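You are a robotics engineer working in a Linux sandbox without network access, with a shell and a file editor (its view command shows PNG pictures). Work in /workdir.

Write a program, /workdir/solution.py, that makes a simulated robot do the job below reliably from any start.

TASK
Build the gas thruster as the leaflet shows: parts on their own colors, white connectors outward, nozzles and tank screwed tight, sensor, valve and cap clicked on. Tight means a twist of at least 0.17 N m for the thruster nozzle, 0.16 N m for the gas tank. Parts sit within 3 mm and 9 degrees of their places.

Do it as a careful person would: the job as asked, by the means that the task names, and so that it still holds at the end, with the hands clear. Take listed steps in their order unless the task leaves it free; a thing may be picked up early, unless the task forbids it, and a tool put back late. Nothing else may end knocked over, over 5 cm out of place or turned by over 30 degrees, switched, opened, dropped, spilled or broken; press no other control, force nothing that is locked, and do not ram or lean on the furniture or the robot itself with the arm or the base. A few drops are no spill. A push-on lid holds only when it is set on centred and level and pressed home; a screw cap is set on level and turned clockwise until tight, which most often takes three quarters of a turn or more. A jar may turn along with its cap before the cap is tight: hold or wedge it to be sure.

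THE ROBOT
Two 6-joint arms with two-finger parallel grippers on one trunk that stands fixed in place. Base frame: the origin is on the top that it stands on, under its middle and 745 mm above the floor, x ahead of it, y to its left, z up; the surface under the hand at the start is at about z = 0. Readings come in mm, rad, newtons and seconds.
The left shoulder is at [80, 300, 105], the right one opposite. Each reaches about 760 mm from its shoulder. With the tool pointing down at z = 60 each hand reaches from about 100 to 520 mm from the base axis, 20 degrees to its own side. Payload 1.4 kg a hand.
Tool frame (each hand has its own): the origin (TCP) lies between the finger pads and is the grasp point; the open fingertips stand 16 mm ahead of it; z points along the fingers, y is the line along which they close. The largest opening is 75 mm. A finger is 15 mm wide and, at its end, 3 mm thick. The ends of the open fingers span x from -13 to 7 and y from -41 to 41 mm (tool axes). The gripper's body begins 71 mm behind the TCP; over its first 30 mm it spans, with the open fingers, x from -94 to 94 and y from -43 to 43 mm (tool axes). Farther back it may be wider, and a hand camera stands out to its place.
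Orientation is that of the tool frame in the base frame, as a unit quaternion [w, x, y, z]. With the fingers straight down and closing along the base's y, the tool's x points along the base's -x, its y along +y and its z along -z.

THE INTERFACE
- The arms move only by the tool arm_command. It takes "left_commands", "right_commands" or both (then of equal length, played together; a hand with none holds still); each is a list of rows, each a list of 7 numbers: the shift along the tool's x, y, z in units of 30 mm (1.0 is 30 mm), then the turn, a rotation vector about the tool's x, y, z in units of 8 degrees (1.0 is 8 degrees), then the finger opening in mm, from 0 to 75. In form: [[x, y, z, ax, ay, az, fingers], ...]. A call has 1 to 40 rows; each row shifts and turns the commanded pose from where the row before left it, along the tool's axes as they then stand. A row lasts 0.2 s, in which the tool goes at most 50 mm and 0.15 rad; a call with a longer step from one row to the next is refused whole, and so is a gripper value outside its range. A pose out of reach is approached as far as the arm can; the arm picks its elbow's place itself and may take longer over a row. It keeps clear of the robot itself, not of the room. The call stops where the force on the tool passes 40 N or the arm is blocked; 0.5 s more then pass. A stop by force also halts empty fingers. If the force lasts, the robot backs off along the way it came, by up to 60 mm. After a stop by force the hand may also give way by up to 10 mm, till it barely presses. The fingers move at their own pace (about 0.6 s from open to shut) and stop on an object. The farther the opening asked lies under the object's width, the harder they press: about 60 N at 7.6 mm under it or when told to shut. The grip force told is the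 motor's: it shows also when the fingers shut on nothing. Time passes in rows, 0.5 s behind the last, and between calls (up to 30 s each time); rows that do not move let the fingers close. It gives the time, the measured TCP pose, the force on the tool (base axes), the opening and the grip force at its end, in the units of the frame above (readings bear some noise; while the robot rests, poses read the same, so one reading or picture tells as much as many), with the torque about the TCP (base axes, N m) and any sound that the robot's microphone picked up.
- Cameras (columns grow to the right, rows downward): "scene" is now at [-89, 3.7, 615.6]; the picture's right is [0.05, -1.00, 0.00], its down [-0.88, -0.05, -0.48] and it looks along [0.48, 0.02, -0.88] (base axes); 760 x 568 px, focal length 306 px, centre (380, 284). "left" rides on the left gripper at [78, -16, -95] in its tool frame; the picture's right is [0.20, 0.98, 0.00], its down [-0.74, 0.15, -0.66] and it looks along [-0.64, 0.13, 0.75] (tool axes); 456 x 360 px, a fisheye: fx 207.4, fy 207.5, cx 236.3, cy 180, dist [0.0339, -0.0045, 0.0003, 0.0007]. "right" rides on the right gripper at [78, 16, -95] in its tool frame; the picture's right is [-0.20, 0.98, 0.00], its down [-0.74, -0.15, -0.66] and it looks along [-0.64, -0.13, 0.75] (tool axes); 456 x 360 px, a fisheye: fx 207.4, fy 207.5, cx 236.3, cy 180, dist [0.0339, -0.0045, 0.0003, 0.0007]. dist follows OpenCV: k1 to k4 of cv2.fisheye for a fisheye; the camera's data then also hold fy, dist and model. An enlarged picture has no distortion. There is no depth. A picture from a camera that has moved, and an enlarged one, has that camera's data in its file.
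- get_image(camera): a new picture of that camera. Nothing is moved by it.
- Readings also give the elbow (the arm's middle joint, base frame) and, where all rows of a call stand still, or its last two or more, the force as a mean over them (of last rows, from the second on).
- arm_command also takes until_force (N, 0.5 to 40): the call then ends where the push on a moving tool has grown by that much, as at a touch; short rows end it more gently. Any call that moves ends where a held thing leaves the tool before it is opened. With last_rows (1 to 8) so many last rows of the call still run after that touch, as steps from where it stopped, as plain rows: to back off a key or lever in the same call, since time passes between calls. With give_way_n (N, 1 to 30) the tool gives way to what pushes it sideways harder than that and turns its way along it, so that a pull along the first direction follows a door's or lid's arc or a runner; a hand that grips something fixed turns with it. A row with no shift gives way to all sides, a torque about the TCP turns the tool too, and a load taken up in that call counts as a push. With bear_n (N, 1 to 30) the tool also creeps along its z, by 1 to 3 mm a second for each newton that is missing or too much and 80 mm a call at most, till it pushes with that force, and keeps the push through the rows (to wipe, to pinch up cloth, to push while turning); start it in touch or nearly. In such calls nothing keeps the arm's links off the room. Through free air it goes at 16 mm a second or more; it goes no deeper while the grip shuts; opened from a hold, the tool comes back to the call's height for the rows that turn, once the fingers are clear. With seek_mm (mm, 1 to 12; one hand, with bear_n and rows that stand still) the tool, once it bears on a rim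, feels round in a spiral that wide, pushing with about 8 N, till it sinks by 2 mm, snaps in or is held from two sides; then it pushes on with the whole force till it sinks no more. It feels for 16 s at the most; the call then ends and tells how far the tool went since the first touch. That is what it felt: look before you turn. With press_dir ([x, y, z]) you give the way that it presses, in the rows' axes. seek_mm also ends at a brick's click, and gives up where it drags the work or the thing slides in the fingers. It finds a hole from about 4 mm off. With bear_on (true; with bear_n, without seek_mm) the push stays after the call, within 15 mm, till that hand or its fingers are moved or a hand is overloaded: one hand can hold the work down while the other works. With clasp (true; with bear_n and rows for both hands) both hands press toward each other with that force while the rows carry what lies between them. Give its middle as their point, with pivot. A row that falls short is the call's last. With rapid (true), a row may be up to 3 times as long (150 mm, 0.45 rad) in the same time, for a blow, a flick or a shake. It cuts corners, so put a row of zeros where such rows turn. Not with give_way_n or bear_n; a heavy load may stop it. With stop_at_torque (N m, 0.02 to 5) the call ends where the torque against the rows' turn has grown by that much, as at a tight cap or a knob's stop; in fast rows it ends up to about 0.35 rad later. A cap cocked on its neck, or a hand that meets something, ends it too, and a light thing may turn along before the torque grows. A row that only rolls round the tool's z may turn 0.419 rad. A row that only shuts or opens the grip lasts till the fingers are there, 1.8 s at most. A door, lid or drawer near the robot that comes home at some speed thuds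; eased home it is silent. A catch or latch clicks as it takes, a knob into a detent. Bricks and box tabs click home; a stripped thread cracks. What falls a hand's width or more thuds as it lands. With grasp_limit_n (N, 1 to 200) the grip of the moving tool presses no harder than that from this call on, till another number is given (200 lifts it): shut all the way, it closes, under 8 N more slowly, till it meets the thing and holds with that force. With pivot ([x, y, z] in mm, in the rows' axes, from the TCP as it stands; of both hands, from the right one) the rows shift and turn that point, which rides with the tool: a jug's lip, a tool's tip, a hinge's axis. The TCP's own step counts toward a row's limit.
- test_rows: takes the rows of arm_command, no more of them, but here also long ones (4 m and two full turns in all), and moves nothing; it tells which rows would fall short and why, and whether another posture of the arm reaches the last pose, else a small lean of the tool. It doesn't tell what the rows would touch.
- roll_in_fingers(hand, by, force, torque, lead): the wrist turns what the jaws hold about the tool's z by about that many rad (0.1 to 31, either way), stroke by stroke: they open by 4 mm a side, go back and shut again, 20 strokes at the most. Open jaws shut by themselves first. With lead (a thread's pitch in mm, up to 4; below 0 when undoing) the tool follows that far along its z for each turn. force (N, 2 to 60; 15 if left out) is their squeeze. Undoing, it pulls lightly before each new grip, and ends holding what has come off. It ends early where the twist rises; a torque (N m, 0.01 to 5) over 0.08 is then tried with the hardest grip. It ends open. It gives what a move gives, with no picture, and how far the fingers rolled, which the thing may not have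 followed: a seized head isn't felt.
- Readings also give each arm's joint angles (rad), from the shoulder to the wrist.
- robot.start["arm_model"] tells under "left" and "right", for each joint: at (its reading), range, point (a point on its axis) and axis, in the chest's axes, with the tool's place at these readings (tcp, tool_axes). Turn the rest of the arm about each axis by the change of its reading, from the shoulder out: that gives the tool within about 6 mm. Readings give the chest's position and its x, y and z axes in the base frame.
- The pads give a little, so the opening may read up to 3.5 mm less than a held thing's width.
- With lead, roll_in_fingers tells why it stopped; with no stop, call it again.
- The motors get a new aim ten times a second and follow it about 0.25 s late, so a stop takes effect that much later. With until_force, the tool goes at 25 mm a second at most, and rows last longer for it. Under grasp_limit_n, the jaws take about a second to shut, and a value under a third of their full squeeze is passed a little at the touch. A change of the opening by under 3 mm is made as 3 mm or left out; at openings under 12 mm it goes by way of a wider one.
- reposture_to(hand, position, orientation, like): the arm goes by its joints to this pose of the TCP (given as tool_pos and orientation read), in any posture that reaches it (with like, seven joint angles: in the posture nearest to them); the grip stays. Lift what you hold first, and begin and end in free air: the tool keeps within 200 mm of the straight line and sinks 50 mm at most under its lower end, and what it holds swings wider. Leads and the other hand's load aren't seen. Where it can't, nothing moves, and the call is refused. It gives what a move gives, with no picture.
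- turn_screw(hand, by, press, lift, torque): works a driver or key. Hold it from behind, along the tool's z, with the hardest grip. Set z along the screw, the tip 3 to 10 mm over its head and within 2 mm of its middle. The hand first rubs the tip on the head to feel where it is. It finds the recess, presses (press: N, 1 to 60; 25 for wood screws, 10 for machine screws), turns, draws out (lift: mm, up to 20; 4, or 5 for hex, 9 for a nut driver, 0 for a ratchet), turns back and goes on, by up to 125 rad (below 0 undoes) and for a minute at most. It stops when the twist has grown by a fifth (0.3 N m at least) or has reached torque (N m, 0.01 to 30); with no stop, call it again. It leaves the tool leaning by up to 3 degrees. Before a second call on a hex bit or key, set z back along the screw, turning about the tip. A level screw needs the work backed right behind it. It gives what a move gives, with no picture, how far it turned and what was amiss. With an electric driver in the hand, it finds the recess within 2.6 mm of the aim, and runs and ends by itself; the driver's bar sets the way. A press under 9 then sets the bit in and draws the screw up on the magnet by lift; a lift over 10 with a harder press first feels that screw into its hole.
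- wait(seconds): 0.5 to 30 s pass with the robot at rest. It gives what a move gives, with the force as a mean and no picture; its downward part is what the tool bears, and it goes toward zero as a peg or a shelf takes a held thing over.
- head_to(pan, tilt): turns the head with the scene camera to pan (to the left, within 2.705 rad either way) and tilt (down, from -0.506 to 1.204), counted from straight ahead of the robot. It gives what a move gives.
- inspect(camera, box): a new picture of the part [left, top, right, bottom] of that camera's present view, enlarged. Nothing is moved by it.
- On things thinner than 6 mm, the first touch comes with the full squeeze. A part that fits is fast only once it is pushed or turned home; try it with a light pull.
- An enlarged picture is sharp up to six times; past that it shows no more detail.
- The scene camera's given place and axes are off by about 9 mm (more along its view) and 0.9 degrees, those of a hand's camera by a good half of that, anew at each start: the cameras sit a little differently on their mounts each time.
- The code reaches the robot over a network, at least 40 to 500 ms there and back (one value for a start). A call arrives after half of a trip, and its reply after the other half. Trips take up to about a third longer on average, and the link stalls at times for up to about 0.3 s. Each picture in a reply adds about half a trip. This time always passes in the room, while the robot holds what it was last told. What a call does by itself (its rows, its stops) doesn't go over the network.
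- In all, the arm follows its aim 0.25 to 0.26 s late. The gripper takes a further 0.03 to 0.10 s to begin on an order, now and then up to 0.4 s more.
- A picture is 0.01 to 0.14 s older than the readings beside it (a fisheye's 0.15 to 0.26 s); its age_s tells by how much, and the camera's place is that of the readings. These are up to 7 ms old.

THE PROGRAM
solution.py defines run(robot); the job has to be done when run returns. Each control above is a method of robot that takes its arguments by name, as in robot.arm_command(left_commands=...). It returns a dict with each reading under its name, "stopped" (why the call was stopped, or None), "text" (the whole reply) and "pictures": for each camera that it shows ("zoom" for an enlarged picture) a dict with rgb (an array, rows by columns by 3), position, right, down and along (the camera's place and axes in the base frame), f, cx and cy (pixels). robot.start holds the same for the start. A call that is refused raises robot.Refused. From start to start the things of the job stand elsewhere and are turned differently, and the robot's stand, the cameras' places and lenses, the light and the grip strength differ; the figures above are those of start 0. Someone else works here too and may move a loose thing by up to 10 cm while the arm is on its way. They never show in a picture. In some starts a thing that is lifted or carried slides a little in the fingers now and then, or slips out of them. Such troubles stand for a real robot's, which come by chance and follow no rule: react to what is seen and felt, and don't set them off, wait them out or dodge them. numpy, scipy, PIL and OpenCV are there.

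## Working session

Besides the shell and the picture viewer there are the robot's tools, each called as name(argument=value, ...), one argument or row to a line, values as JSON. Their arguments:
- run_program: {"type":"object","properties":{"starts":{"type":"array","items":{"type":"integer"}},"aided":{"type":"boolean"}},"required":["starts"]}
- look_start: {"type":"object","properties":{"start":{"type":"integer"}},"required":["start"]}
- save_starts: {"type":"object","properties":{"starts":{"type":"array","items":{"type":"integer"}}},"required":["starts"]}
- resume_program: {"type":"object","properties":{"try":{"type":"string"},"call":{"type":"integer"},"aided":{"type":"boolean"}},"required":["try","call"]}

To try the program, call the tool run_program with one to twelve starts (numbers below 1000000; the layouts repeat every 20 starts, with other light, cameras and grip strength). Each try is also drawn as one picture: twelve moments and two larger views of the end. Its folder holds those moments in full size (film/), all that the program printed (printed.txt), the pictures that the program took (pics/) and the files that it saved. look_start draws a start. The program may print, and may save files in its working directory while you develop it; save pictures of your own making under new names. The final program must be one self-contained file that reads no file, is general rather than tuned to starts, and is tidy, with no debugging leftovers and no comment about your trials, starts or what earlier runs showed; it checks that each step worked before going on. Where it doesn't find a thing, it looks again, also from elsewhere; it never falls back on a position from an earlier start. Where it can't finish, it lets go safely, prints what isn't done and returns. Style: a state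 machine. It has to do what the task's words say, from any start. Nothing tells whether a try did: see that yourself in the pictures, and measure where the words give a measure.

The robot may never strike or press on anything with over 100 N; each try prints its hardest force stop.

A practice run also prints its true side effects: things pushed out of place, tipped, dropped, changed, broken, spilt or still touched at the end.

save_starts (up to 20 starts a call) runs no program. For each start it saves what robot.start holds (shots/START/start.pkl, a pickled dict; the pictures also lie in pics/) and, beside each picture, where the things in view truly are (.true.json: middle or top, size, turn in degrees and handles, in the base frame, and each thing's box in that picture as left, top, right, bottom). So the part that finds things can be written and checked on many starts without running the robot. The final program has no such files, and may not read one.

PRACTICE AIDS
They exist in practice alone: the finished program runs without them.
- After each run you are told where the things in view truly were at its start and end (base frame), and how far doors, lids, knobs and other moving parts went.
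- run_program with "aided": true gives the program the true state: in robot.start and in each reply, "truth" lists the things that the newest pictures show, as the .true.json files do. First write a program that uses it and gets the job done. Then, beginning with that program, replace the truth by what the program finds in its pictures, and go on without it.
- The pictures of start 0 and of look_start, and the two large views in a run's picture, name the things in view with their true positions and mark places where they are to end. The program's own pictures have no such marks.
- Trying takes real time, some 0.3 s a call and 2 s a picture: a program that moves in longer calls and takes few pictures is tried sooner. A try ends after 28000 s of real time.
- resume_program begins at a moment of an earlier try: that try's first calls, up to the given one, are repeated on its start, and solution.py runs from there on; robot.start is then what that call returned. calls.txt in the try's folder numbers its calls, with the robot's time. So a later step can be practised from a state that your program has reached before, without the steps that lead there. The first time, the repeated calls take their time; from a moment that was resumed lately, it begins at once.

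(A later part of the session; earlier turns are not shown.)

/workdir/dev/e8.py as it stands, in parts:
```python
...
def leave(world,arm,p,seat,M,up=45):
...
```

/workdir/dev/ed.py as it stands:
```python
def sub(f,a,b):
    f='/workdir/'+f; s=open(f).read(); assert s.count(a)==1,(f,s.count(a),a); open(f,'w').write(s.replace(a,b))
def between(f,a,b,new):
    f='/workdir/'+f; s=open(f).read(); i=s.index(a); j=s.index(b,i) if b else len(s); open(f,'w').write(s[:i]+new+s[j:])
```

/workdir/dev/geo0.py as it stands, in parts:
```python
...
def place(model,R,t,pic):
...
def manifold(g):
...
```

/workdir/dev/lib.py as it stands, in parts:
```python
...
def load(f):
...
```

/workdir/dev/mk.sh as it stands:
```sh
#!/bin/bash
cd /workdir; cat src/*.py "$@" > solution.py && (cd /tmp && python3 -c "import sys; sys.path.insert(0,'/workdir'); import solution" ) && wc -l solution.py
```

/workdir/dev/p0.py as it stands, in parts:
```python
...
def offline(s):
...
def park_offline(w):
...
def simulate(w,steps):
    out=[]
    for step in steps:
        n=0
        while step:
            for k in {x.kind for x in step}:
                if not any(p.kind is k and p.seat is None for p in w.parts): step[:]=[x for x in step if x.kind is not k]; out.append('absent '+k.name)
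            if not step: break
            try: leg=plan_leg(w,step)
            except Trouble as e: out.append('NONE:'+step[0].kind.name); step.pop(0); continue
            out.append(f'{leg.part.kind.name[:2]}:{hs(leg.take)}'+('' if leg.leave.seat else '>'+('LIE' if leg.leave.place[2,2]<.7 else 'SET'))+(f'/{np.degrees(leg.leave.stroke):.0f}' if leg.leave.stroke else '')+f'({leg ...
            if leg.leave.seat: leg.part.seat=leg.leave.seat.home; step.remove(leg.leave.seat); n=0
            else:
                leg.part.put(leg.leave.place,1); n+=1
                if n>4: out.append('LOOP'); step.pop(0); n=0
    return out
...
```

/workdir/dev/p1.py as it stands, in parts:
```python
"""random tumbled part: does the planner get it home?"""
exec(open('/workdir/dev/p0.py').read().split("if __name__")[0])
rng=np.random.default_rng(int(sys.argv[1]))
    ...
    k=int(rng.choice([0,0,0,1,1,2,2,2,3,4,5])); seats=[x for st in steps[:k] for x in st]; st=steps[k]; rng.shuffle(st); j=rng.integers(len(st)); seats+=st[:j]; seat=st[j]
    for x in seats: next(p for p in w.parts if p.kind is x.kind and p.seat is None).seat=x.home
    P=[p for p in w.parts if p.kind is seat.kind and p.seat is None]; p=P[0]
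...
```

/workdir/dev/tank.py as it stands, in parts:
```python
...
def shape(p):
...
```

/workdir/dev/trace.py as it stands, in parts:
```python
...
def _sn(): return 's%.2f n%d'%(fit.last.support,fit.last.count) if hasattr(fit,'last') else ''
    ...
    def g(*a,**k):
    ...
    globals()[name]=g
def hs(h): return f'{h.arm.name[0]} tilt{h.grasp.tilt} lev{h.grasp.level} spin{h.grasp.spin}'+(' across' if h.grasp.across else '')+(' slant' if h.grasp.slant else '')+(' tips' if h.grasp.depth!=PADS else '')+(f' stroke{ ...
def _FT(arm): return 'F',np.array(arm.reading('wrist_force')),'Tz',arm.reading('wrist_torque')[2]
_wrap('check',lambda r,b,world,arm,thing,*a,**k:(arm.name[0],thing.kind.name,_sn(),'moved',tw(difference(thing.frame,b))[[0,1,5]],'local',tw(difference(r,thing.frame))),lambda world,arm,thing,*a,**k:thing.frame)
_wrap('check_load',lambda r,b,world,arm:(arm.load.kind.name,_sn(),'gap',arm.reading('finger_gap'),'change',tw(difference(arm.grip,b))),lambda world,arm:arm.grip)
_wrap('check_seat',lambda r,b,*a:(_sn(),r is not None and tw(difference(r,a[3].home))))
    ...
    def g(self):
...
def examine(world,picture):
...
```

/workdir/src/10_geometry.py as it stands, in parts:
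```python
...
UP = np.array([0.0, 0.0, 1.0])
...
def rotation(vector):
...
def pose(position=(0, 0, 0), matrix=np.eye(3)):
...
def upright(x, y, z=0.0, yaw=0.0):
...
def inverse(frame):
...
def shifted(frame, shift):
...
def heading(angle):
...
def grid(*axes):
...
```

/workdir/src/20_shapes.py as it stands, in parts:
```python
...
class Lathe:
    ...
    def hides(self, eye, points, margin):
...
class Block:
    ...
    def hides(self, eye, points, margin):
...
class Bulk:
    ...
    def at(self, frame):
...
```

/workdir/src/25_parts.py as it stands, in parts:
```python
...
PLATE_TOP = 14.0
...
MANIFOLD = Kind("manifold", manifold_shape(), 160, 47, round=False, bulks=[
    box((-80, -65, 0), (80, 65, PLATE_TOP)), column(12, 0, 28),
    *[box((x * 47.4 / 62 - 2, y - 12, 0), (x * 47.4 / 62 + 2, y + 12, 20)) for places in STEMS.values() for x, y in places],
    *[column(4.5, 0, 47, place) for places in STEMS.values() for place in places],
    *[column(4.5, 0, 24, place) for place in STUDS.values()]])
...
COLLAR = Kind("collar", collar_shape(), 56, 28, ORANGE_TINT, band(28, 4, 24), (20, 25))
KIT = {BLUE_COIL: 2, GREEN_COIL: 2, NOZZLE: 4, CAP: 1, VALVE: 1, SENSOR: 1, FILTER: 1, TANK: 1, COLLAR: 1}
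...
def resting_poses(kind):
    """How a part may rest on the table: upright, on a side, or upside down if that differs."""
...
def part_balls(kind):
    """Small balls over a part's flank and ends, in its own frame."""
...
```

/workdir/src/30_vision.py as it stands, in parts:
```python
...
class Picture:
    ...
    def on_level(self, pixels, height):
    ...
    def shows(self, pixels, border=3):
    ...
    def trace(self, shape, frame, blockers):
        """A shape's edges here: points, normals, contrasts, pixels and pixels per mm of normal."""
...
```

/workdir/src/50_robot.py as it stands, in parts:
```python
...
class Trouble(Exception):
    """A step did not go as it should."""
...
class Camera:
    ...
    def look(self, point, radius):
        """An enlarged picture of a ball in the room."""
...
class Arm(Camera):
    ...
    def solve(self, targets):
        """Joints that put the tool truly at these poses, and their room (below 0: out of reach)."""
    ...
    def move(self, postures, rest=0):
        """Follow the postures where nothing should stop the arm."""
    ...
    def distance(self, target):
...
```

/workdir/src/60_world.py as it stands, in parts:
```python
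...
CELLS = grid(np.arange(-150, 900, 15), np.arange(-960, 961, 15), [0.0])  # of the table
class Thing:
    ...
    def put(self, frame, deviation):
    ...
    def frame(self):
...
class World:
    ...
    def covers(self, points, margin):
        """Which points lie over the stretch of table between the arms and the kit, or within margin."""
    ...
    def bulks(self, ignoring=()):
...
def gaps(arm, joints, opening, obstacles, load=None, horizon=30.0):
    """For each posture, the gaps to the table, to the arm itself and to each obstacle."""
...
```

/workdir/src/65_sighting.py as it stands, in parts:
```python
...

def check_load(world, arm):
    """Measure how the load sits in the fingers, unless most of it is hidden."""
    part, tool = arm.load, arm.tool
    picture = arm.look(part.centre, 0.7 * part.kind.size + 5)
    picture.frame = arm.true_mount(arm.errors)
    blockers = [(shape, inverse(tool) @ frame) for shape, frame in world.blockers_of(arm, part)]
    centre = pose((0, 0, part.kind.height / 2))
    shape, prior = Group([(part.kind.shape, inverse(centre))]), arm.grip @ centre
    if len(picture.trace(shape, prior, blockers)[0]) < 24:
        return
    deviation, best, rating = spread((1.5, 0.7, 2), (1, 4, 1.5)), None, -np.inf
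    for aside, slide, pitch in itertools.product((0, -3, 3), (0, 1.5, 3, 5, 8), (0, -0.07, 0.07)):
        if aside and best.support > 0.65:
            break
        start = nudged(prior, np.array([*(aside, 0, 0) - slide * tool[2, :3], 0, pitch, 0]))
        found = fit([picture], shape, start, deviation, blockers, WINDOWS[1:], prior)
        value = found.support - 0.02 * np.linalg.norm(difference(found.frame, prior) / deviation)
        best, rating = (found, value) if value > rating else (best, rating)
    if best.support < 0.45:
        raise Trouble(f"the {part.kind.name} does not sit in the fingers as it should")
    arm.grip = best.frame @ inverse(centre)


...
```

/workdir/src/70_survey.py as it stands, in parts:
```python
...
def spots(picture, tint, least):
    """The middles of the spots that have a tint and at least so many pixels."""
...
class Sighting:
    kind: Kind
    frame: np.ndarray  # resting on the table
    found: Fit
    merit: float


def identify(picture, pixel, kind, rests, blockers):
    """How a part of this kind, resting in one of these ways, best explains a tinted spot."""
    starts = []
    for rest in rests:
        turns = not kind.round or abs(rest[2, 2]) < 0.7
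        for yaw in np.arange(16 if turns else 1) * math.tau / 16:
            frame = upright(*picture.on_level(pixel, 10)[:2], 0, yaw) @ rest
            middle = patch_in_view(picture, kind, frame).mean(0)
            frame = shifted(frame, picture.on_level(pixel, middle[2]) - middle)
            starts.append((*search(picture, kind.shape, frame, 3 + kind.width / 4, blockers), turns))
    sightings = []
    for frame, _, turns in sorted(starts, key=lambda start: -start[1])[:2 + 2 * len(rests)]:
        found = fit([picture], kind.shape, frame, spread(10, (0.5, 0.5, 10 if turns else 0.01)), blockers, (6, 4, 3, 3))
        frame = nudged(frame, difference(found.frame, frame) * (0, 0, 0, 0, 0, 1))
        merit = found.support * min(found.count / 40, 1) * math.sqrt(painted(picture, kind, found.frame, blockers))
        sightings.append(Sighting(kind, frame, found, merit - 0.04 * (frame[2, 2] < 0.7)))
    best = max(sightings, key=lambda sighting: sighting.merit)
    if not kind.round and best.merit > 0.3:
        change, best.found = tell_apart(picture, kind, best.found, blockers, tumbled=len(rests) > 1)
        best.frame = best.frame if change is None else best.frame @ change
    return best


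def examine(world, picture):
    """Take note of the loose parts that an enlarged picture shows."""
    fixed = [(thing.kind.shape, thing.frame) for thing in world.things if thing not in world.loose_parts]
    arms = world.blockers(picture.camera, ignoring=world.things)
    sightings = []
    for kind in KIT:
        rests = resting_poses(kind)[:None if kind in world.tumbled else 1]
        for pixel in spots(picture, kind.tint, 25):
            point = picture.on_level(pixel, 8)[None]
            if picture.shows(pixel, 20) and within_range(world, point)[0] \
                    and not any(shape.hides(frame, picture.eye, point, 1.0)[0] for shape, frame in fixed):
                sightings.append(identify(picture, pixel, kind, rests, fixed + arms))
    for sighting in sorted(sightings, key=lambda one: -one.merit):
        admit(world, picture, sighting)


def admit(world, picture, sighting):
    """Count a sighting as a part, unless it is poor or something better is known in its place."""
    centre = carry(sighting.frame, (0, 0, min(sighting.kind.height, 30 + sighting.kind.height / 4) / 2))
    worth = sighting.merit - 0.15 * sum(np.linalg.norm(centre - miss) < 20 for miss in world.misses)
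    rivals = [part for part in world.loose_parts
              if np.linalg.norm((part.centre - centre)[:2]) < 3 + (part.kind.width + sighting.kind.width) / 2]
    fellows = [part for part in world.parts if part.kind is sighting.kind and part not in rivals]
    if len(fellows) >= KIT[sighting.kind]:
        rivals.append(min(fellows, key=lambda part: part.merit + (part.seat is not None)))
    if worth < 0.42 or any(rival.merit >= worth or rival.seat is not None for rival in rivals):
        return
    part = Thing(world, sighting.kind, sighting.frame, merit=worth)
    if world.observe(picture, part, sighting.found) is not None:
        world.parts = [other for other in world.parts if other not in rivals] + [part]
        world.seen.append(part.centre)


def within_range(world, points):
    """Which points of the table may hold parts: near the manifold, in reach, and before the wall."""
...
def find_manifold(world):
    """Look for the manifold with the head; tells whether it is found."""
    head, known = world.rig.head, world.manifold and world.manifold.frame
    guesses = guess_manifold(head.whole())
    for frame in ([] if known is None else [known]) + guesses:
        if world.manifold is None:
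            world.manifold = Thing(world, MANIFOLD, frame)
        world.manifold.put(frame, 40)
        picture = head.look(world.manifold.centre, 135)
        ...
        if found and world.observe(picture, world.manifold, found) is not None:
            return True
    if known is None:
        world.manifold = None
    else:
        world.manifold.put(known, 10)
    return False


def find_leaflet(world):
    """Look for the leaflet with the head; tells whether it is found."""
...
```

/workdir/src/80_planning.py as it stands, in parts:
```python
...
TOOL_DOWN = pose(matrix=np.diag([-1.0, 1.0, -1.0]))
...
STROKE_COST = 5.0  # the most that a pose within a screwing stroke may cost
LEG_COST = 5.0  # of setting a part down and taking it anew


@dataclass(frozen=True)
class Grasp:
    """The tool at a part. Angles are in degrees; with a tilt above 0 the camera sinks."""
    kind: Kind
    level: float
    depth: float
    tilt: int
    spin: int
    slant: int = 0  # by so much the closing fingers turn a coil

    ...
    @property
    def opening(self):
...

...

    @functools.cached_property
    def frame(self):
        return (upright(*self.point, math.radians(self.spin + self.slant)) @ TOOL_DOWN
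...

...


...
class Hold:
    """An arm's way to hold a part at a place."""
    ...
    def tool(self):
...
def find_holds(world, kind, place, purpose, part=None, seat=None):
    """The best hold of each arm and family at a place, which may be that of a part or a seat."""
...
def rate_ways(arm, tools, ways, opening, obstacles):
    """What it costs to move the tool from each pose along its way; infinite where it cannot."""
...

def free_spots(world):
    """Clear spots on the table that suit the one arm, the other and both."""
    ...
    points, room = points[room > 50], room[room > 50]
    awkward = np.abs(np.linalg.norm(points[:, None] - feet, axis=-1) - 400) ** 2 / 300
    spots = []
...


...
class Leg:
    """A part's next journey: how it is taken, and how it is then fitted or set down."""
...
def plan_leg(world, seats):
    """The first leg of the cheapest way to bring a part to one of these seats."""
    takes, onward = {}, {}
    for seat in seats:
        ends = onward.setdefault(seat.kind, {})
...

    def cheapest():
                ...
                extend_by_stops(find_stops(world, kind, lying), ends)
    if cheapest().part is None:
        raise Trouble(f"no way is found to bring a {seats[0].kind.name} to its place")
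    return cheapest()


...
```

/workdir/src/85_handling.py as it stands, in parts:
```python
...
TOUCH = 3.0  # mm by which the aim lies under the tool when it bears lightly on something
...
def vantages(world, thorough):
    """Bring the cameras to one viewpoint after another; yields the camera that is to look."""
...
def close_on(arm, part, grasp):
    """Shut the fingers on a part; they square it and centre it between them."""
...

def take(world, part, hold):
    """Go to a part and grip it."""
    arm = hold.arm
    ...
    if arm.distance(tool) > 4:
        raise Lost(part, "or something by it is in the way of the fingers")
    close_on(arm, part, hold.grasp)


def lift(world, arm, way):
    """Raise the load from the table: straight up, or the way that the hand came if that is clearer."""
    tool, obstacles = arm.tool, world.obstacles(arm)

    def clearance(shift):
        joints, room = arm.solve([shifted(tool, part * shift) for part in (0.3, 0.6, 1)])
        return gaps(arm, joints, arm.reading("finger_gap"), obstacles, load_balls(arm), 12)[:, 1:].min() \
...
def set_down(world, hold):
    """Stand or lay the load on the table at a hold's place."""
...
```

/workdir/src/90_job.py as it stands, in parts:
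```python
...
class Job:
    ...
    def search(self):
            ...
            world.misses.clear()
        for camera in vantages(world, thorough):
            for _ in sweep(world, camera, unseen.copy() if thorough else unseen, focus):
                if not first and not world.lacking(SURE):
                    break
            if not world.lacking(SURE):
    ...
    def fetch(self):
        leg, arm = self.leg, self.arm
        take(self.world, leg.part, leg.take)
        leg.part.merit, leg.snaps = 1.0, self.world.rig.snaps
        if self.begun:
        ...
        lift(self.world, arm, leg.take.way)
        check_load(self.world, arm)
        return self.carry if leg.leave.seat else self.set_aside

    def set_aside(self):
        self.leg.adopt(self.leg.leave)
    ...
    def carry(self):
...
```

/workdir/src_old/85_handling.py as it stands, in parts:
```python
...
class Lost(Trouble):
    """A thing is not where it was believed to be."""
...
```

```bash
cd /workdir && python3 - <<'E'
exec(open('/workdir/dev/ed.py').read())
f='src/80_planning.py'
sub(f,'''LEG_COST = 5.0  # of setting a part down and taking it anew
''','''LEG_COST = 5.0  # of setting a part down and taking it anew
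DRAG, DRAG_DEPTH = 100.0, 16.0  # how far a part is drawn, and how far under its top the fingertips then aim
''')
sub(f,'''@functools.cache
def grasps_for''','''@dataclass
class Touch:
    """The shut fingertips just over a part, in place of a grasp."""
    frame: np.ndarray
    opening = 0


@functools.cache
def grasps_for''')
between(f,'def free_spots','    awkward =','''def room_at(world, points):
    """How far points of the table are from anything that is known or was seen there."""
    room = np.min([bulk.distance(points) for bulk in world.bulks()], 0)
    return np.minimum(room, cKDTree(CELLS[~world.bare]).query(points)[0] + 15) * world.covers(points, 0)


def free_spots(world):
    """Clear spots on the table that suit the one arm, the other and both."""
    feet = np.array([arm.chain.foot for arm in world.rig.arms])
    points = grid(np.arange(100, 640, 30), np.arange(-630, 640, 30), [10.0])
    room = room_at(world, points)
    points, room = points[room > 50], room[room > 50]
''')
sub(f,'''    if cheapest().part is None:
        raise Trouble(f"no way is found to bring a {seats[0].kind.name} to its place")
    return cheapest()
''','''    return cheapest() if cheapest().part else plan_drag(world, takes)


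def plan_drag(world, parts):
    """How to draw one of these parts, which lie too far off or too close to something, to a better place."""
    legs = []
    for part, arm, angle in itertools.product(parts, world.rig.arms, np.arange(12) * math.tau / 12):
        shift, balls = DRAG * heading(angle), carry(part.frame, part_balls(part.kind)[:, :3])
        swept = balls + np.linspace(0, 1, 8)[:, None, None] * shift
        room = np.min([bulk.distance(swept).min(1) for bulk in world.bulks([part])], 0)
        if room.min() < min(room[0] - 1, 10):
            continue
        goal, top = part.centre + shift, balls[:, 2].max() + 2
        back = heading(angle) * (np.max((part.centre - balls) @ heading(angle)) + 2)
        bearing = math.atan2(*(part.centre - arm.chain.foot)[1::-1])
        choices = grid((1.3, 0.7, -0.5), np.radians((0, 18, 36, 45, 54, 63)), (-math.pi / 2, 0, math.pi / 2))
        tools = np.array([upright(*(part.centre - behind * back)[:2], top + 2, bearing) @ TOOL_DOWN
                          @ pose(matrix=rotation((0, -lean, 0))) @ upright(0, 0, -16, roll)
                          for behind, lean, roll in choices])
        low, obstacles = pose(-DRAG_DEPTH * UP) @ tools, world.obstacles(arm, [part])
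        ways = 25 * UP - 40 * tools[:, :3, 2]
        costs = np.maximum(*(rate_ways(arm, low, way, 0, obstacles) for way in (ways, 0 * ways + shift)))
        costs += choices[:, 1] - 8 * choices[:, 0] - min(room_at(world, goal[None])[0], 70) / 8
        costs += abs(np.linalg.norm(goal - arm.chain.foot) - 400) / 10
        best = np.argmin(costs)
        touch = Touch(inverse(part.frame) @ tools[best])
        holds = [Hold(arm, touch, place, ways[best], 0.0) for place in (part.frame, shifted(part.frame, shift))]
        legs += [Leg(part, *holds, costs[best])] * bool(np.isfinite(costs[best]))
    if not legs:
        raise Trouble(f"no way is found to bring the {next(iter(parts)).kind.name} to its place")
    return min(legs, key=lambda leg: leg.cost)
''')
f='src/85_handling.py'
sub(f,'''def take(world, part, hold):
    """Go to a part and grip it."""''','''def reach_for(world, part, hold):
    """Bring the fingers to a part, as it is seen from close by."""''')
sub(f,'''is in the way of the fingers")
    close_on(arm, part, hold.grasp)
''','''is in the way of the fingers")


def drag(arm, shift, way):
    """Bear lightly on what is under the fingertips, draw it over the table and leave it."""
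    down = -DRAG_DEPTH * UP
    path = np.vstack([np.linspace(0, down, 5)[1:], np.linspace(down, down + shift, 20),
                      np.linspace(down + shift, shift + way, 8)])
    arm.move(arm.trace([shifted(arm.tool, point) for point in path]), rest=2)
''')
f='src/90_job.py'
sub(f,'''        take(self.world, leg.part, leg.take)
''','''        reach_for(self.world, leg.part, leg.take)
        if isinstance(leg.take.grasp, Touch):
            return self.draw_clear
        close_on(arm, leg.part, leg.take.grasp)
''')
sub(f,'''    def set_aside(self):''','''    def draw_clear(self):
        """Draw a part that cannot be gripped where it lies to a better place, and have it found anew."""
        leg = self.leg
        drag(self.arm, (leg.leave.place - leg.take.place)[:3, 3], leg.take.way)
        leg.part.put(leg.leave.place, 20.0)
        raise Lost(leg.part, "had to be drawn over the table")

    def set_aside(self):''')
f='dev/trace.py'
sub(f,"def hs(h): return f","def hs(h): return f'{h.arm.name[0]} TOUCH {(h.tool@pose((0,0,16)))[:3,3]} z{h.tool[:3,2]} y{h.tool[:3,1]} at{h.place[:2,3].round()}' if isinstance(h.grasp,Touch) else f")
f='dev/p0.py'
sub(f,"def hs(h): return f","def hs(h): return f'{h.arm.name[0]} TOUCH {(h.tool@pose((0,0,16)))[:3,3]-h.place[:3,3]} z{h.tool[:3,2]} y{h.tool[:3,1]}' if isinstance(h.grasp,Touch) else f")
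f='dev/p1.py'
sub(f,"    for x in seats: next(","    if any(sum(p.kind is k_ for p in w.parts)<n_ for k_,n_ in KIT.items()): continue\n    for x in seats: next(")
E
dev/mk.sh && time python3 dev/p0.py 13
```

```text
2482 solution.py
13 37s bl:r0(3) bl:r0x(9) gr:r18>SET(14) gr:r18(6) gr:r TOUCH [17.35  0.   26.  ] z[ 0.88 -0.16 -0.45] y[ 0.45 -0.08  0.89]>SET(3) gr:r45x(19) no:r0/210(5) no:r0/210(5) no:r18/105(9) no:r27/105(11) va:r0(3) se:r9(3) ca:r0(7) fi:r0(3) ta:r36/120(12) NONE:collar
real	0m37.108s
user	0m36.567s
sys	0m0.644s
```

```bash
cd /workdir && python3 - <<'E'
exec(open('/workdir/dev/ed.py').read())
f='src/80_planning.py'
sub(f,'''    takes, onward = {}, {}
''','''    for part in world.loose_parts:
        far = all(np.linalg.norm(part.centre - arm.chain.foot) > FAR for arm in world.rig.arms)
        if far and not find_holds(world, part.kind, part.frame, "take", part):
            with contextlib.suppress(Trouble):
                return plan_drag(world, [part])
    takes, onward = {}, {}
''')
sub(f,'''DRAG, DRAG_DEPTH =''','''FAR = 620.0  # a part beyond this that cannot be gripped is drawn nearer before the assembly grows in the way
DRAG, DRAG_DEPTH =''')
f='dev/p0.py'
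sub(f,"''+('' if leg.leave.seat else" if 0 else "+('LIE' if leg.leave.place[2,2]<.7 else 'SET'))+(f'/","+('LIE' if leg.leave.place[2,2]<.7 else 'SET')+str(leg.leave.place[:2,3].round()))+(f'/")
E
dev/mk.sh && time python3 dev/p0.py 13
```

```text
2488 solution.py
13 33s gr:r TOUCH [17.35  0.   26.  ] z[ 0.8  -0.15 -0.59] y[-0.58  0.11 -0.81]>SET[ 652. -427.](4) bl:r0(3) bl:r0x(9) gr:r18>SET[ 250. -120.](14) gr:r18(6) gr:r45x(19) no:r0/210(5) no:r0/210(5) no:r18/105(9) no:r27/105(11) va:r0(3) se:r9(3) ca:r0(7) fi:r0(3) ta:r36/120(12) NONE:collar
real	0m33.738s
user	0m33.500s
sys	0m0.436s
```

```bash
cd /workdir && cat > dev/d0.py <<'E'
exec(open('/workdir/dev/p0.py').read().split("if __name__")[0])
w=offline(13); park_offline(w); arm=w.rig.arms[1]; part=[p for p in w.parts if p.kind is COLLAR][0]
print(arm.chain.foot,part.centre)
ob=w.obstacles(arm,[part]); bearing=math.atan2(*(part.centre-arm.chain.foot)[1::-1]); rad=heading(bearing)
for off in (-26,-14,0,13):
  for lean in (45,50,54,58,63):
    for roll in (-90,90):
        out=[]
        for z,d in ((30,0),(14,0),(14,100)):
            T=upright(*(part.centre+(off-d)*rad)[:2],z,bearing)@TOOL_DOWN@pose(matrix=rotation((0,-np.radians(lean),0)))@upright(0,0,-16,np.radians(roll))
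            q,room=arm.solve([T]); g=gaps(arm,q,0,ob)[0]
            out.append('room %.2f tab %.0f obs %.0f(%d)'%(room[0],g[0],g[2:].min(),g[2:].argmin()))
        if roll==90 or lean==54: print(off,lean,roll,*out,sep=' | ')
print([(i,b.frame[:3,3].round()) for i,b in enumerate(ob)][:20])
E
python3 dev/d0.py
```

```text
[  59.9 -300.3    0. ] [ 789. -226.   14.]
-26 | 45 | 90 | room -1.00 tab -7 obs -29(15) | room 0.06 tab 14 obs -26(15) | room 0.55 tab 14 obs 13(10)
-26 | 50 | 90 | room 0.43 tab 30 obs -16(15) | room 0.47 tab 14 obs -23(15) | room 0.55 tab 14 obs 9(10)
-26 | 54 | -90 | room 0.53 tab 30 obs -26(15) | room 0.53 tab 14 obs -33(15) | room 0.54 tab 13 obs -7(10)
-26 | 54 | 90 | room 0.53 tab 30 obs -15(15) | room 0.53 tab 14 obs -22(15) | room 0.54 tab 13 obs 7(10)
-26 | 58 | 90 | room 0.53 tab 29 obs -14(15) | room 0.53 tab 13 obs -21(15) | room 0.54 tab 13 obs 7(10)
-26 | 63 | 90 | room 0.53 tab 29 obs -13(15) | room 0.53 tab 13 obs -21(15) | room 0.53 tab 13 obs 0(2)
-14 | 45 | 90 | room -1.00 tab -16 obs -14(15) | room -1.00 tab 22 obs -6(15) | room 0.55 tab 14 obs 21(10)
-14 | 50 | 90 | room 0.18 tab 30 obs -24(15) | room 0.25 tab 14 obs -32(15) | room 0.55 tab 14 obs 16(10)
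-14 | 54 | -90 | room 0.45 tab 30 obs -33(15) | room 0.48 tab 14 obs -40(15) | room 0.54 tab 13 obs 3(10)
-14 | 54 | 90 | room 0.45 tab 30 obs -23(15) | room 0.48 tab 14 obs -30(15) | room 0.54 tab 13 obs 14(10)
-14 | 58 | 90 | room 0.53 tab 29 obs -22(15) | room 0.53 tab 13 obs -29(15) | room 0.54 tab 13 obs 10(2)
-14 | 63 | 90 | room 0.52 tab 29 obs -21(15) | room 0.52 tab 13 obs -29(15) | room 0.53 tab 13 obs 2(2)
0 | 45 | 90 | room -1.00 tab 30 obs 3(15) | room -1.00 tab 19 obs -10(15) | room 0.55 tab 14 obs 24(15)
0 | 50 | 90 | room -1.00 tab 24 obs -12(15) | room -1.00 tab -35 obs -41(15) | room 0.55 tab 14 obs 26(2)
0 | 54 | -90 | room 0.16 tab 30 obs -30(15) | room 0.23 tab 14 obs -30(15) | room 0.54 tab 13 obs 6(15)
0 | 54 | 90 | room 0.16 tab 30 obs -32(15) | room 0.23 tab 14 obs -35(15) | room 0.54 tab 13 obs 19(2)
0 | 58 | 90 | room 0.42 tab 29 obs -31(15) | room 0.45 tab 13 obs -39(15) | room 0.54 tab 13 obs 13(2)
0 | 63 | 90 | room 0.52 tab 29 obs -31(15) | room 0.52 tab 13 obs -38(15) | room 0.53 tab 13 obs 6(2)
13 | 45 | 90 | room -1.00 tab 30 obs 8(15) | room -1.00 tab 30 obs -5(15) | room 0.55 tab 14 obs 15(15)
13 | 50 | 90 | room -1.00 tab -61 obs -37(15) | room -1.00 tab -8 obs -25(15) | room 0.54 tab 14 obs 17(15)
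13 | 54 | -90 | room -1.00 tab 21 obs -29(15) | room -1.00 tab 12 obs -26(15) | room 0.54 tab 13 obs -1(15)
13 | 54 | 90 | room -1.00 tab 22 obs -21(15) | room -1.00 tab 12 obs -33(15) | room 0.54 tab 13 obs 19(15)
13 | 58 | 90 | room 0.13 tab 29 obs -30(15) | room 0.19 tab 13 obs -30(15) | room 0.54 tab 13 obs 20(15)
13 | 63 | 90 | room 0.42 tab 29 obs -35(15) | room 0.44 tab 13 obs -35(15) | room 0.53 tab 13 obs 13(2)
[(0, array([-90.,   0.,  20.])), (1, array([-90.,   0., 350.])), (2, array([ 481., -216.,    7.])), (3, array([ 481., -216.,   14.])), (4, array([ 456., -275.,   10.])), (5, array([ 420., -195.,   10.])), (6, array([ 542., -237.,   10.])), (7, array([ 506., -157.,   10.])), (8, array([ 442., -281.,   24.])), (9, array([ 406., -201.,   24.])), (10, array([ 556., -231.,   24.])), (11, array([ 520., -151.,   24.])), (12, array([ 461., -170.,   12.])), (13, array([ 484., -269.,   12.])), (14, array([ 519., -254.,   12.])), (15, array([586.,  50.,  75.])), (16, array([770., 248., 450.])), (17, array([263., -61.,  12.])), (18, array([267., -45.,   9.])), (19, array([ 315., -113.,   12.]))]
```

View /workdir/shots/13/pics/000_scene.png

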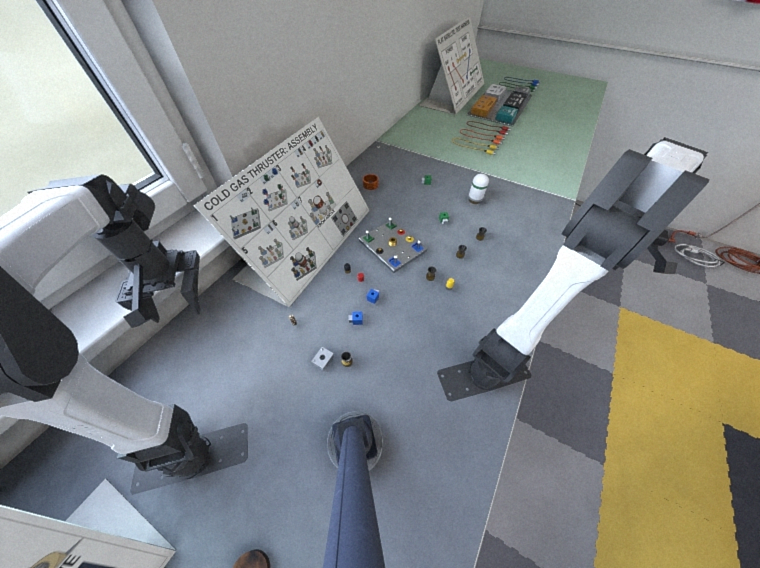

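```bash
cd /workdir && python3 - <<'E'
exec(open('/workdir/dev/ed.py').read())
f='src/80_planning.py'
between(f,'        choices = grid((1.3','        low, obstacles','''        choices = grid((1.3, 0.7, -0.5), np.radians((0, 25, 45, 54, 63)), np.radians((-90, 0, 90)), (-0.35, 0, 0.35))
        tools = np.array([upright(*(part.centre - behind * back)[:2], top + 2, bearing + turn) @ TOOL_DOWN
                          @ pose(matrix=rotation((0, -lean, 0))) @ upright(0, 0, -16, roll)
                          for behind, lean, roll, turn in choices])
''')
sub(f,"costs += choices[:, 1] - 8 * choices[:, 0] -","costs += np.abs(choices) @ (0, 1, 0, 2) - 8 * choices[:, 0] -")
E
dev/mk.sh && time python3 dev/p0.py 13
```

```text
2488 solution.py
13 20s gr:r TOUCH [17.35  0.   26.  ] z[ 0.8  -0.15 -0.59] y[-0.58  0.11 -0.81]>SET[ 652. -427.](4) co:r TOUCH [-13.14  -0.    30.  ] z[ 0.8   0.39 -0.45] y[0.41 0.2  0.89]>SET[ 689. -226.](27) co:r TOUCH [18.11 31.36 30.  ] z[ 0.72  0.36 -0.59] y[0.52 0.26 0.81]>SET[ 639. -313.](2) bl:r0(3) bl:r0x(9) gr:r18>SET[ 250. -120.](14) gr:r18(6) gr:r45x(19) no:r0/210(5) no:r0/210(5) no:r18/105(9) no:r27/105(11) va:r0(3) se:r9(3) ca:r0(7) fi:r0(3) ta:r36/120(12) co:r36(9)
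real	0m20.616s
user	0m20.483s
sys	0m0.324s
```

```bash
cd /workdir && python3 - <<'E'
exec(open('/workdir/dev/ed.py').read())
f='src/65_sighting.py'
sub(f,'''    """Measure how the load sits in the fingers, unless most of it is hidden."""''','''    """Measure how the load sits in the fingers, unless most of it is hidden; false if it sits badly."""''')
sub(f,'''< 24:
        return
''','''< 24:
        return True
''')
sub(f,'''        raise Trouble(f"the {part.kind.name} does not sit in the fingers as it should")
    arm.grip = best.frame @ inverse(centre)
''','''        return False
    arm.grip = best.frame @ inverse(centre)
    return True
''')
f='src/87_fitting.py'
sub(f,'''        check_load(world, arm)
''','''        if not check_load(world, arm):
            raise Trouble(f"the {seat.kind.name} does not sit in the fingers as it should")
''')
f='src/90_job.py'
sub(f,'''        check_load(self.world, arm)
''','''        if not check_load(self.world, arm):
            set_down(self.world, leg.take)
            raise Trouble(f"the {leg.part.kind.name} did not sit well in the fingers")
''')
sub(f,'''        for camera in vantages(world, thorough):
            for _ in sweep''','''        for camera in vantages(world, thorough):
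            if thorough:
                examine(world, camera.look(world.manifold.centre, 120))
            for _ in sweep''')
f='src/70_survey.py'
between(f,'''    for kind in KIT:
        rests = resting''','    for sighting in sorted','''    for kind, floor in [*((kind, 0) for kind in KIT), *((kind, PLATE_TOP) for kind in world.tumbled)]:
        rests = [shifted(rest, floor * UP) for rest in resting_poses(kind)[:None if kind in world.tumbled else 1]]
        for pixel in spots(picture, kind.tint, 25):
            point = picture.on_level(pixel, floor + 8)[None]
            borne = plate.distance(point) < 10 if floor else within_range(world, point)
            if picture.shows(pixel, 20) and borne[0] \\
                    and not any(shape.hides(frame, picture.eye, point, 1.0)[0] for shape, frame in fixed):
                sightings.append(identify(picture, pixel, kind, rests, fixed + arms))
''')
sub(f,'''    sightings = []
    for kind, floor''','''    plate, sightings = MANIFOLD.bulks[0].at(world.manifold.frame), []
    for kind, floor''')
sub(f,'''"""Take note of the loose parts that an enlarged picture shows."""''','''"""Take note of the loose parts that an enlarged picture shows; a fallen one may lie on the manifold."""''')
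sub(f,'''    frame: np.ndarray  # resting on the table''','''    frame: np.ndarray  # resting on what bears it''')
sub(f,"rivals = [part for part in world.loose_parts\n","rivals = [part for part in world.parts\n")
f='dev/trace.py'
sub(f,"lambda r,b,world,arm:(arm.load.kind.name,_sn(),","lambda r,b,world,arm:(arm.load.kind.name,'' if r else 'FAILED',_sn(),")
E
grep -n "rivals = " -A2 src/70_survey.py; dev/mk.sh dev/trace.py
```

```text
129:    rivals = [part for part in world.parts
130-              if np.linalg.norm((part.centre - centre)[:2]) < 3 + (part.kind.width + sighting.kind.width) / 2]
131-    fellows = [part for part in world.parts if part.kind is sighting.kind and part not in rivals]
2599 solution.py
```

```bash
cd /workdir && python3 - <<'E'
exec(open('/workdir/dev/ed.py').read())
sub('src/70_survey.py',"< 3 + (part.kind.width + sighting.kind.width) / 2]","< 0.46 * (part.kind.width + sighting.kind.width)]")
E
dev/mk.sh dev/trace.py
```

```text
2599 solution.py
```

run_program(
  starts=[60,61,65,68,69,70,71,73,74,75,77,79],
  aided=true,
)

```text
start 60: the program ran to its end; ended at 1728 s after 889 calls; force stops 0; side effects: none; picture: runs/026_start60/film.png
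truly, at the start (base frame, mm): thruster manifold middle [353.0, 74.0, 24.0], turned -91.0 degrees; blue valve coil middle [364.0, 248.0, 12.0], turned 1.0 degrees; blue valve coil middle [210.0, 10.0, 12.0], turned 163.0 degrees; green valve coil middle [465.0, 48.0, 12.0], turned 161.0 degrees; green valve coil middle [270.0, -259.0, 12.0], turned 58.0 degrees; bronze filter middle [425.0, 430.0, 18.0], turned -13.0 degrees; heater collar middle [441.0, -151.0, 14.0], turned -121.0 degrees; thruster nozzle middle [317.0, 300.0, 17.0], turned -169.0 degrees; thruster nozzle middle [245.0, 369.0, 17.0], turned 15.0 degrees; thruster nozzle middle [160.0, -58.0, 17.0], turned -139.0 degrees; thruster nozzle middle [424.0, -313.0, 17.0], turned -108.0 degrees; gas tank middle [155.0, -185.0, 49.0], turned 10.0 degrees; pressure sensor middle [482.0, 146.0, 17.0], turned 150.0 degrees; relief valve middle [380.0, 190.0, 14.0], turned -137.0 degrees; fill port cap middle [304.0, -82.0, 10.0], turned -146.0 degrees; leaflet middle [620.0, 101.0, 133.0], turned -89.0 degrees
truly, at the end (base frame, mm): thruster manifold middle [352.0, 75.0, 24.0], turned -93.0 degrees; blue valve coil middle [400.0, 138.0, 26.0], turned 86.0 degrees; blue valve coil middle [311.0, 143.0, 26.0], turned 86.0 degrees; green valve coil middle [391.0, 6.0, 26.0], turned -94.0 degrees; green valve coil middle [304.0, 10.0, 26.0], turned -94.0 degrees; bronze filter middle [352.0, 74.0, 32.0], turned 30.0 degrees; heater collar middle [352.0, 74.0, 50.0], turned -79.0 degrees; thruster nozzle middle [399.0, 134.0, 55.0], turned -114.0 degrees; thruster nozzle middle [311.0, 139.0, 55.0], turned 54.0 degrees; thruster nozzle middle [304.0, 15.0, 55.0], turned -115.0 degrees; thruster nozzle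 middle [392.0, 10.0, 55.0], turned -39.0 degrees; gas tank middle [352.0, 75.0, 63.0], turned 142.0 degrees; pressure sensor middle [303.0, 96.0, 31.0], turned 176.0 degrees; relief valve middle [402.0, 72.0, 28.0], turned 130.0 degrees; fill port cap middle [301.0, 58.0, 24.0], turned -89.0 degrees; yellow plug middle [293.0, -638.0, 7.0], turned -90.0 degrees
The thruster is built.

start 61: the program ran to its end; ended at 1683 s after 838 calls; force stops 0; side effects: none; picture: runs/026_start61/film.png
truly, at the start (base frame, mm): thruster manifold middle [408.0, -250.0, 24.0], turned 53.0 degrees; blue valve coil middle [226.0, -301.0, 12.0], turned 32.0 degrees; blue valve coil middle [165.0, -114.0, 12.0], turned -48.0 degrees; green valve coil middle [365.0, -418.0, 12.0], turned 110.0 degrees; green valve coil middle [415.0, -397.0, 12.0], turned -87.0 degrees; bronze filter middle [173.0, -161.0, 18.0], turned -131.0 degrees; heater collar middle [253.0, -496.0, 14.0], turned -111.0 degrees; thruster nozzle middle [455.0, -31.0, 17.0], turned 33.0 degrees; thruster nozzle middle [314.0, 18.0, 17.0], turned -171.0 degrees; thruster nozzle middle [215.0, -402.0, 17.0], turned 90.0 degrees; thruster nozzle middle [270.0, -185.0, 17.0], turned 149.0 degrees; gas tank middle [395.0, -633.0, 49.0], turned -7.0 degrees; pressure sensor middle [267.0, 188.0, 17.0], turned 135.0 degrees; relief valve middle [254.0, -118.0, 14.0], turned 168.0 degrees; fill port cap middle [290.0, -427.0, 10.0], turned -132.0 degrees; scorched rotor middle [245.0, 430.0, 8.0], turned -90.0 degrees
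truly, at the end (base frame, mm): thruster manifold middle [406.0, -247.0, 24.0], turned 51.0 degrees; blue valve coil middle [399.0, -326.0, 26.0], turned -129.0 degrees; blue valve coil middle [331.0, -270.0, 26.0], turned -129.0 degrees; green valve coil middle [482.0, -223.0, 26.0], turned 49.0 degrees; green valve coil middle [414.0, -167.0, 26.0], turned 51.0 degrees; heater collar middle [407.0, -246.0, 50.0], turned 60.0 degrees; thruster nozzle middle [479.0, -226.0, 55.0], turned 53.0 degrees; thruster nozzle middle [401.0, -322.0, 55.0], turned 87.0 degrees; thruster nozzle middle [411.0, -171.0, 55.0], turned -85.0 degrees; thruster nozzle middle [333.0, -267.0, 55.0], turned 147.0 degrees; gas tank middle [406.0, -247.0, 63.0], turned 104.0 degrees; pressure sensor middle [433.0, -293.0, 31.0], turned 96.0 degrees; relief valve middle [367.0, -215.0, 28.0], turned 84.0 degrees; fill port cap middle [457.0, -263.0, 24.0], turned 174.0 degrees; scorched rotor middle [245.0, 430.0, 8.0], turned -90.0 degrees
Trouble: the nozzle is not where it was.
The thruster is built.

start 65: the simulator could not run this start; take another

start 68: the simulator could not run this start; take another

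start 69: the simulator could not run this start; take another

start 70: the program ran to its end; ended at 2298 s after 1030 calls; force stops 0; side effects: none; picture: runs/026_start70/film.png
truly, at the start (base frame, mm): thruster manifold middle [228.0, 195.0, 24.0], turned 169.0 degrees; blue valve coil middle [626.0, 140.0, 12.0], turned 111.0 degrees; blue valve coil middle [404.0, 260.0, 12.0], turned 46.0 degrees; green valve coil middle [350.0, 312.0, 12.0], turned 37.0 degrees; green valve coil middle [92.0, -77.0, 12.0], turned -4.0 degrees; bronze filter middle [455.0, 375.0, 18.0], turned -139.0 degrees; heater collar middle [8.0, -120.0, 14.0], turned -68.0 degrees; thruster nozzle middle [513.0, 250.0, 17.0], turned 102.0 degrees; thruster nozzle middle [447.0, 297.0, 17.0], turned -53.0 degrees; thruster nozzle middle [213.0, -92.0, 17.0], turned -132.0 degrees; thruster nozzle middle [246.0, -3.0, 17.0], turned 42.0 degrees; gas tank middle [117.0, 23.0, 49.0], turned 25.0 degrees; pressure sensor middle [463.0, 132.0, 17.0], turned 65.0 degrees; relief valve middle [625.0, 228.0, 14.0], turned -73.0 degrees; fill port cap middle [391.0, 139.0, 10.0], turned -26.0 degrees; leaflet middle [458.0, -75.0, 133.0], turned -134.0 degrees
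truly, at the end (base frame, mm): thruster manifold middle [229.0, 196.0, 24.0], turned 169.0 degrees; blue valve coil middle [634.0, 137.0, 12.0], turned 113.0 degrees; blue valve coil middle [302.0, 226.0, 26.0], turned -11.0 degrees; green valve coil middle [172.0, 252.0, 26.0], turned 169.0 degrees; green valve coil middle [155.0, 165.0, 26.0], turned 169.0 degrees; bronze filter middle [455.0, 375.0, 18.0], turned -139.0 degrees; heater collar middle [8.0, -120.0, 14.0], turned -68.0 degrees; thruster nozzle middle [513.0, 250.0, 17.0], turned 103.0 degrees; thruster nozzle middle [447.0, 297.0, 17.0], turned -53.0 degrees; thruster nozzle middle [213.0, -92.0, 17.0], turned -132.0 degrees; thruster nozzle middle [246.0, -3.0, 17.0], turned 42.0 degrees; gas tank middle [117.0, 23.0, 49.0], turned 25.0 degrees; pressure sensor middle [463.0, 132.0, 17.0], turned 65.0 degrees; relief valve middle [625.0, 228.0, 14.0], turned -73.0 degrees; fill port cap middle [391.0, 139.0, 10.0], turned -26.0 degrees; leaflet middle [458.0, -75.0, 133.0], turned -134.0 degrees
Trouble: the blue coil had to be drawn over the table.
Trouble: the blue coil had to be drawn over the table.
Trouble: the blue coil had to be drawn over the table.
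Trouble: the blue coil had to be drawn over the table.
Trouble: the blue coil had to be drawn over the table.
Trouble: the blue coil had to be drawn over the table.
Trouble: the blue coil had to be drawn over the table.
Trouble: the blue coil had to be drawn over the table.
Trouble: the blue coil had to be drawn over the table.
Trouble: the blue coil had to be drawn over the table.
Trouble: the blue coil had to be drawn over the table.
Trouble: the blue coil had to be drawn over the table.
Trouble: the blue coil had to be drawn over the table.
Trouble: the blue coil had to be drawn over the table.
Trouble: the blue coil had to be drawn over the table.
Trouble: the blue coil had to be drawn over the table.
Not done: blue coil, nozzle, nozzle, nozzle, nozzle, cap, valve, sensor, filter, tank, collar

start 71: the simulator could not run this start; take another

start 73: the program ran to its end; ended at 2008 s after 1091 calls; force stops 0; side effects: none; picture: runs/026_start73/film.png
truly, at the start (base frame, mm): thruster manifold middle [481.0, -216.0, 24.0], turned 24.0 degrees; blue valve coil middle [264.0, -57.0, 12.0], turned 77.0 degrees; blue valve coil middle [318.0, -116.0, 12.0], turned -44.0 degrees; green valve coil middle [544.0, -405.0, 12.0], turned 172.0 degrees; green valve coil middle [753.0, -423.0, 12.0], turned 71.0 degrees; bronze filter middle [294.0, 89.0, 18.0], turned 129.0 degrees; heater collar middle [789.0, -226.0, 14.0], turned 66.0 degrees; thruster nozzle middle [395.0, -394.0, 17.0], turned -3.0 degrees; thruster nozzle middle [165.0, -16.0, 17.0], turned -149.0 degrees; thruster nozzle middle [342.0, -282.0, 17.0], turned 19.0 degrees; thruster nozzle middle [446.0, -483.0, 17.0], turned -115.0 degrees; gas tank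 middle [614.0, -548.0, 49.0], turned -116.0 degrees; pressure sensor middle [297.0, -318.0, 17.0], turned -58.0 degrees; relief valve middle [422.0, -68.0, 14.0], turned -101.0 degrees; fill port cap middle [385.0, -98.0, 10.0], turned 170.0 degrees; leaflet middle [563.0, 26.0, 133.0], turned -43.0 degrees
truly, at the end (base frame, mm): thruster manifold middle [480.0, -213.0, 24.0], turned 23.0 degrees; blue valve coil middle [436.0, -280.0, 26.0], turned -157.0 degrees; blue valve coil middle [402.0, -198.0, 26.0], turned -158.0 degrees; green valve coil middle [523.0, -146.0, 26.0], turned 23.0 degrees; green valve coil middle [558.0, -227.0, 26.0], turned 25.0 degrees; bronze filter middle [480.0, -212.0, 32.0], turned 76.0 degrees; heater collar middle [480.0, -213.0, 50.0], turned 61.0 degrees; thruster nozzle middle [520.0, -148.0, 55.0], turned 50.0 degrees; thruster nozzle middle [440.0, -277.0, 55.0], turned -144.0 degrees; thruster nozzle middle [406.0, -196.0, 55.0], turned 118.0 degrees; thruster nozzle middle [554.0, -229.0, 55.0], turned -51.0 degrees; gas tank middle [480.0, -213.0, 63.0], turned -18.0 degrees; pressure sensor middle [482.0, -266.0, 31.0], turned -35.0 degrees; relief valve middle [460.0, -167.0, 28.0], turned -138.0 degrees; fill port cap middle [517.0, -251.0, 24.0], turned -2.0 degrees
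Trouble: the collar had to be drawn over the table.
Trouble: the green coil had to be drawn over the table.
Trouble: the collar had to be drawn over the table.
The thruster is built.

start 74: the simulator could not run this start; take another

start 75: the program ran to its end; ended at 1927 s after 940 calls; force stops 0; side effects: none; picture: runs/026_start75/film.png
truly, at the start (base frame, mm): thruster manifold middle [297.0, -315.0, 24.0], turned 4.0 degrees; blue valve coil middle [382.0, -53.0, 12.0], turned 37.0 degrees; blue valve coil middle [393.0, -199.0, 12.0], turned 130.0 degrees; green valve coil middle [644.0, -468.0, 12.0], turned -80.0 degrees; green valve coil middle [481.0, -117.0, 12.0], turned 1.0 degrees; bronze filter middle [277.0, -135.0, 18.0], turned 120.0 degrees; heater collar middle [615.0, -351.0, 14.0], turned 139.0 degrees; thruster nozzle middle [287.0, 109.0, 17.0], turned 166.0 degrees; thruster nozzle middle [234.0, -120.0, 17.0], turned -52.0 degrees; thruster nozzle middle [423.0, -147.0, 17.0], turned -127.0 degrees; thruster nozzle middle [425.0, -452.0, 17.0], turned -29.0 degrees; gas tank middle [466.0, -246.0, 49.0], turned 154.0 degrees; pressure sensor middle [313.0, -59.0, 17.0], turned 21.0 degrees; relief valve middle [205.0, -149.0, 14.0], turned 155.0 degrees; fill port cap middle [605.0, -426.0, 10.0], turned -166.0 degrees; leaflet middle [578.0, 32.0, 133.0], turned -45.0 degrees
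truly, at the end (base frame, mm): thruster manifold middle [293.0, -312.0, 24.0], turned 3.0 degrees; blue valve coil middle [225.0, -271.0, 26.0], turned -177.0 degrees; blue valve coil middle [229.0, -359.0, 26.0], turned -178.0 degrees; green valve coil middle [357.0, -265.0, 26.0], turned 2.0 degrees; green valve coil middle [361.0, -353.0, 26.0], turned 2.0 degrees; heater collar middle [294.0, -312.0, 50.0], turned -159.0 degrees; thruster nozzle middle [233.0, -359.0, 55.0], turned -93.0 degrees; thruster nozzle middle [357.0, -353.0, 55.0], turned -83.0 degrees; thruster nozzle middle [353.0, -265.0, 55.0], turned -127.0 degrees; thruster nozzle middle [229.0, -271.0, 55.0], turned 107.0 degrees; gas tank middle [293.0, -312.0, 63.0], turned -3.0 degrees; pressure sensor middle [276.0, -363.0, 31.0], turned -7.0 degrees; relief valve middle [291.0, -262.0, 28.0], turned 172.0 degrees; fill port cap middle [314.0, -361.0, 24.0], turned -149.0 degrees
Trouble: the nozzle has left the fingers.
Trouble: the nozzle is not where it was.
The thruster is built.

start 77: the simulator could not run this start; take another

start 79: the simulator could not run this start; take another
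```

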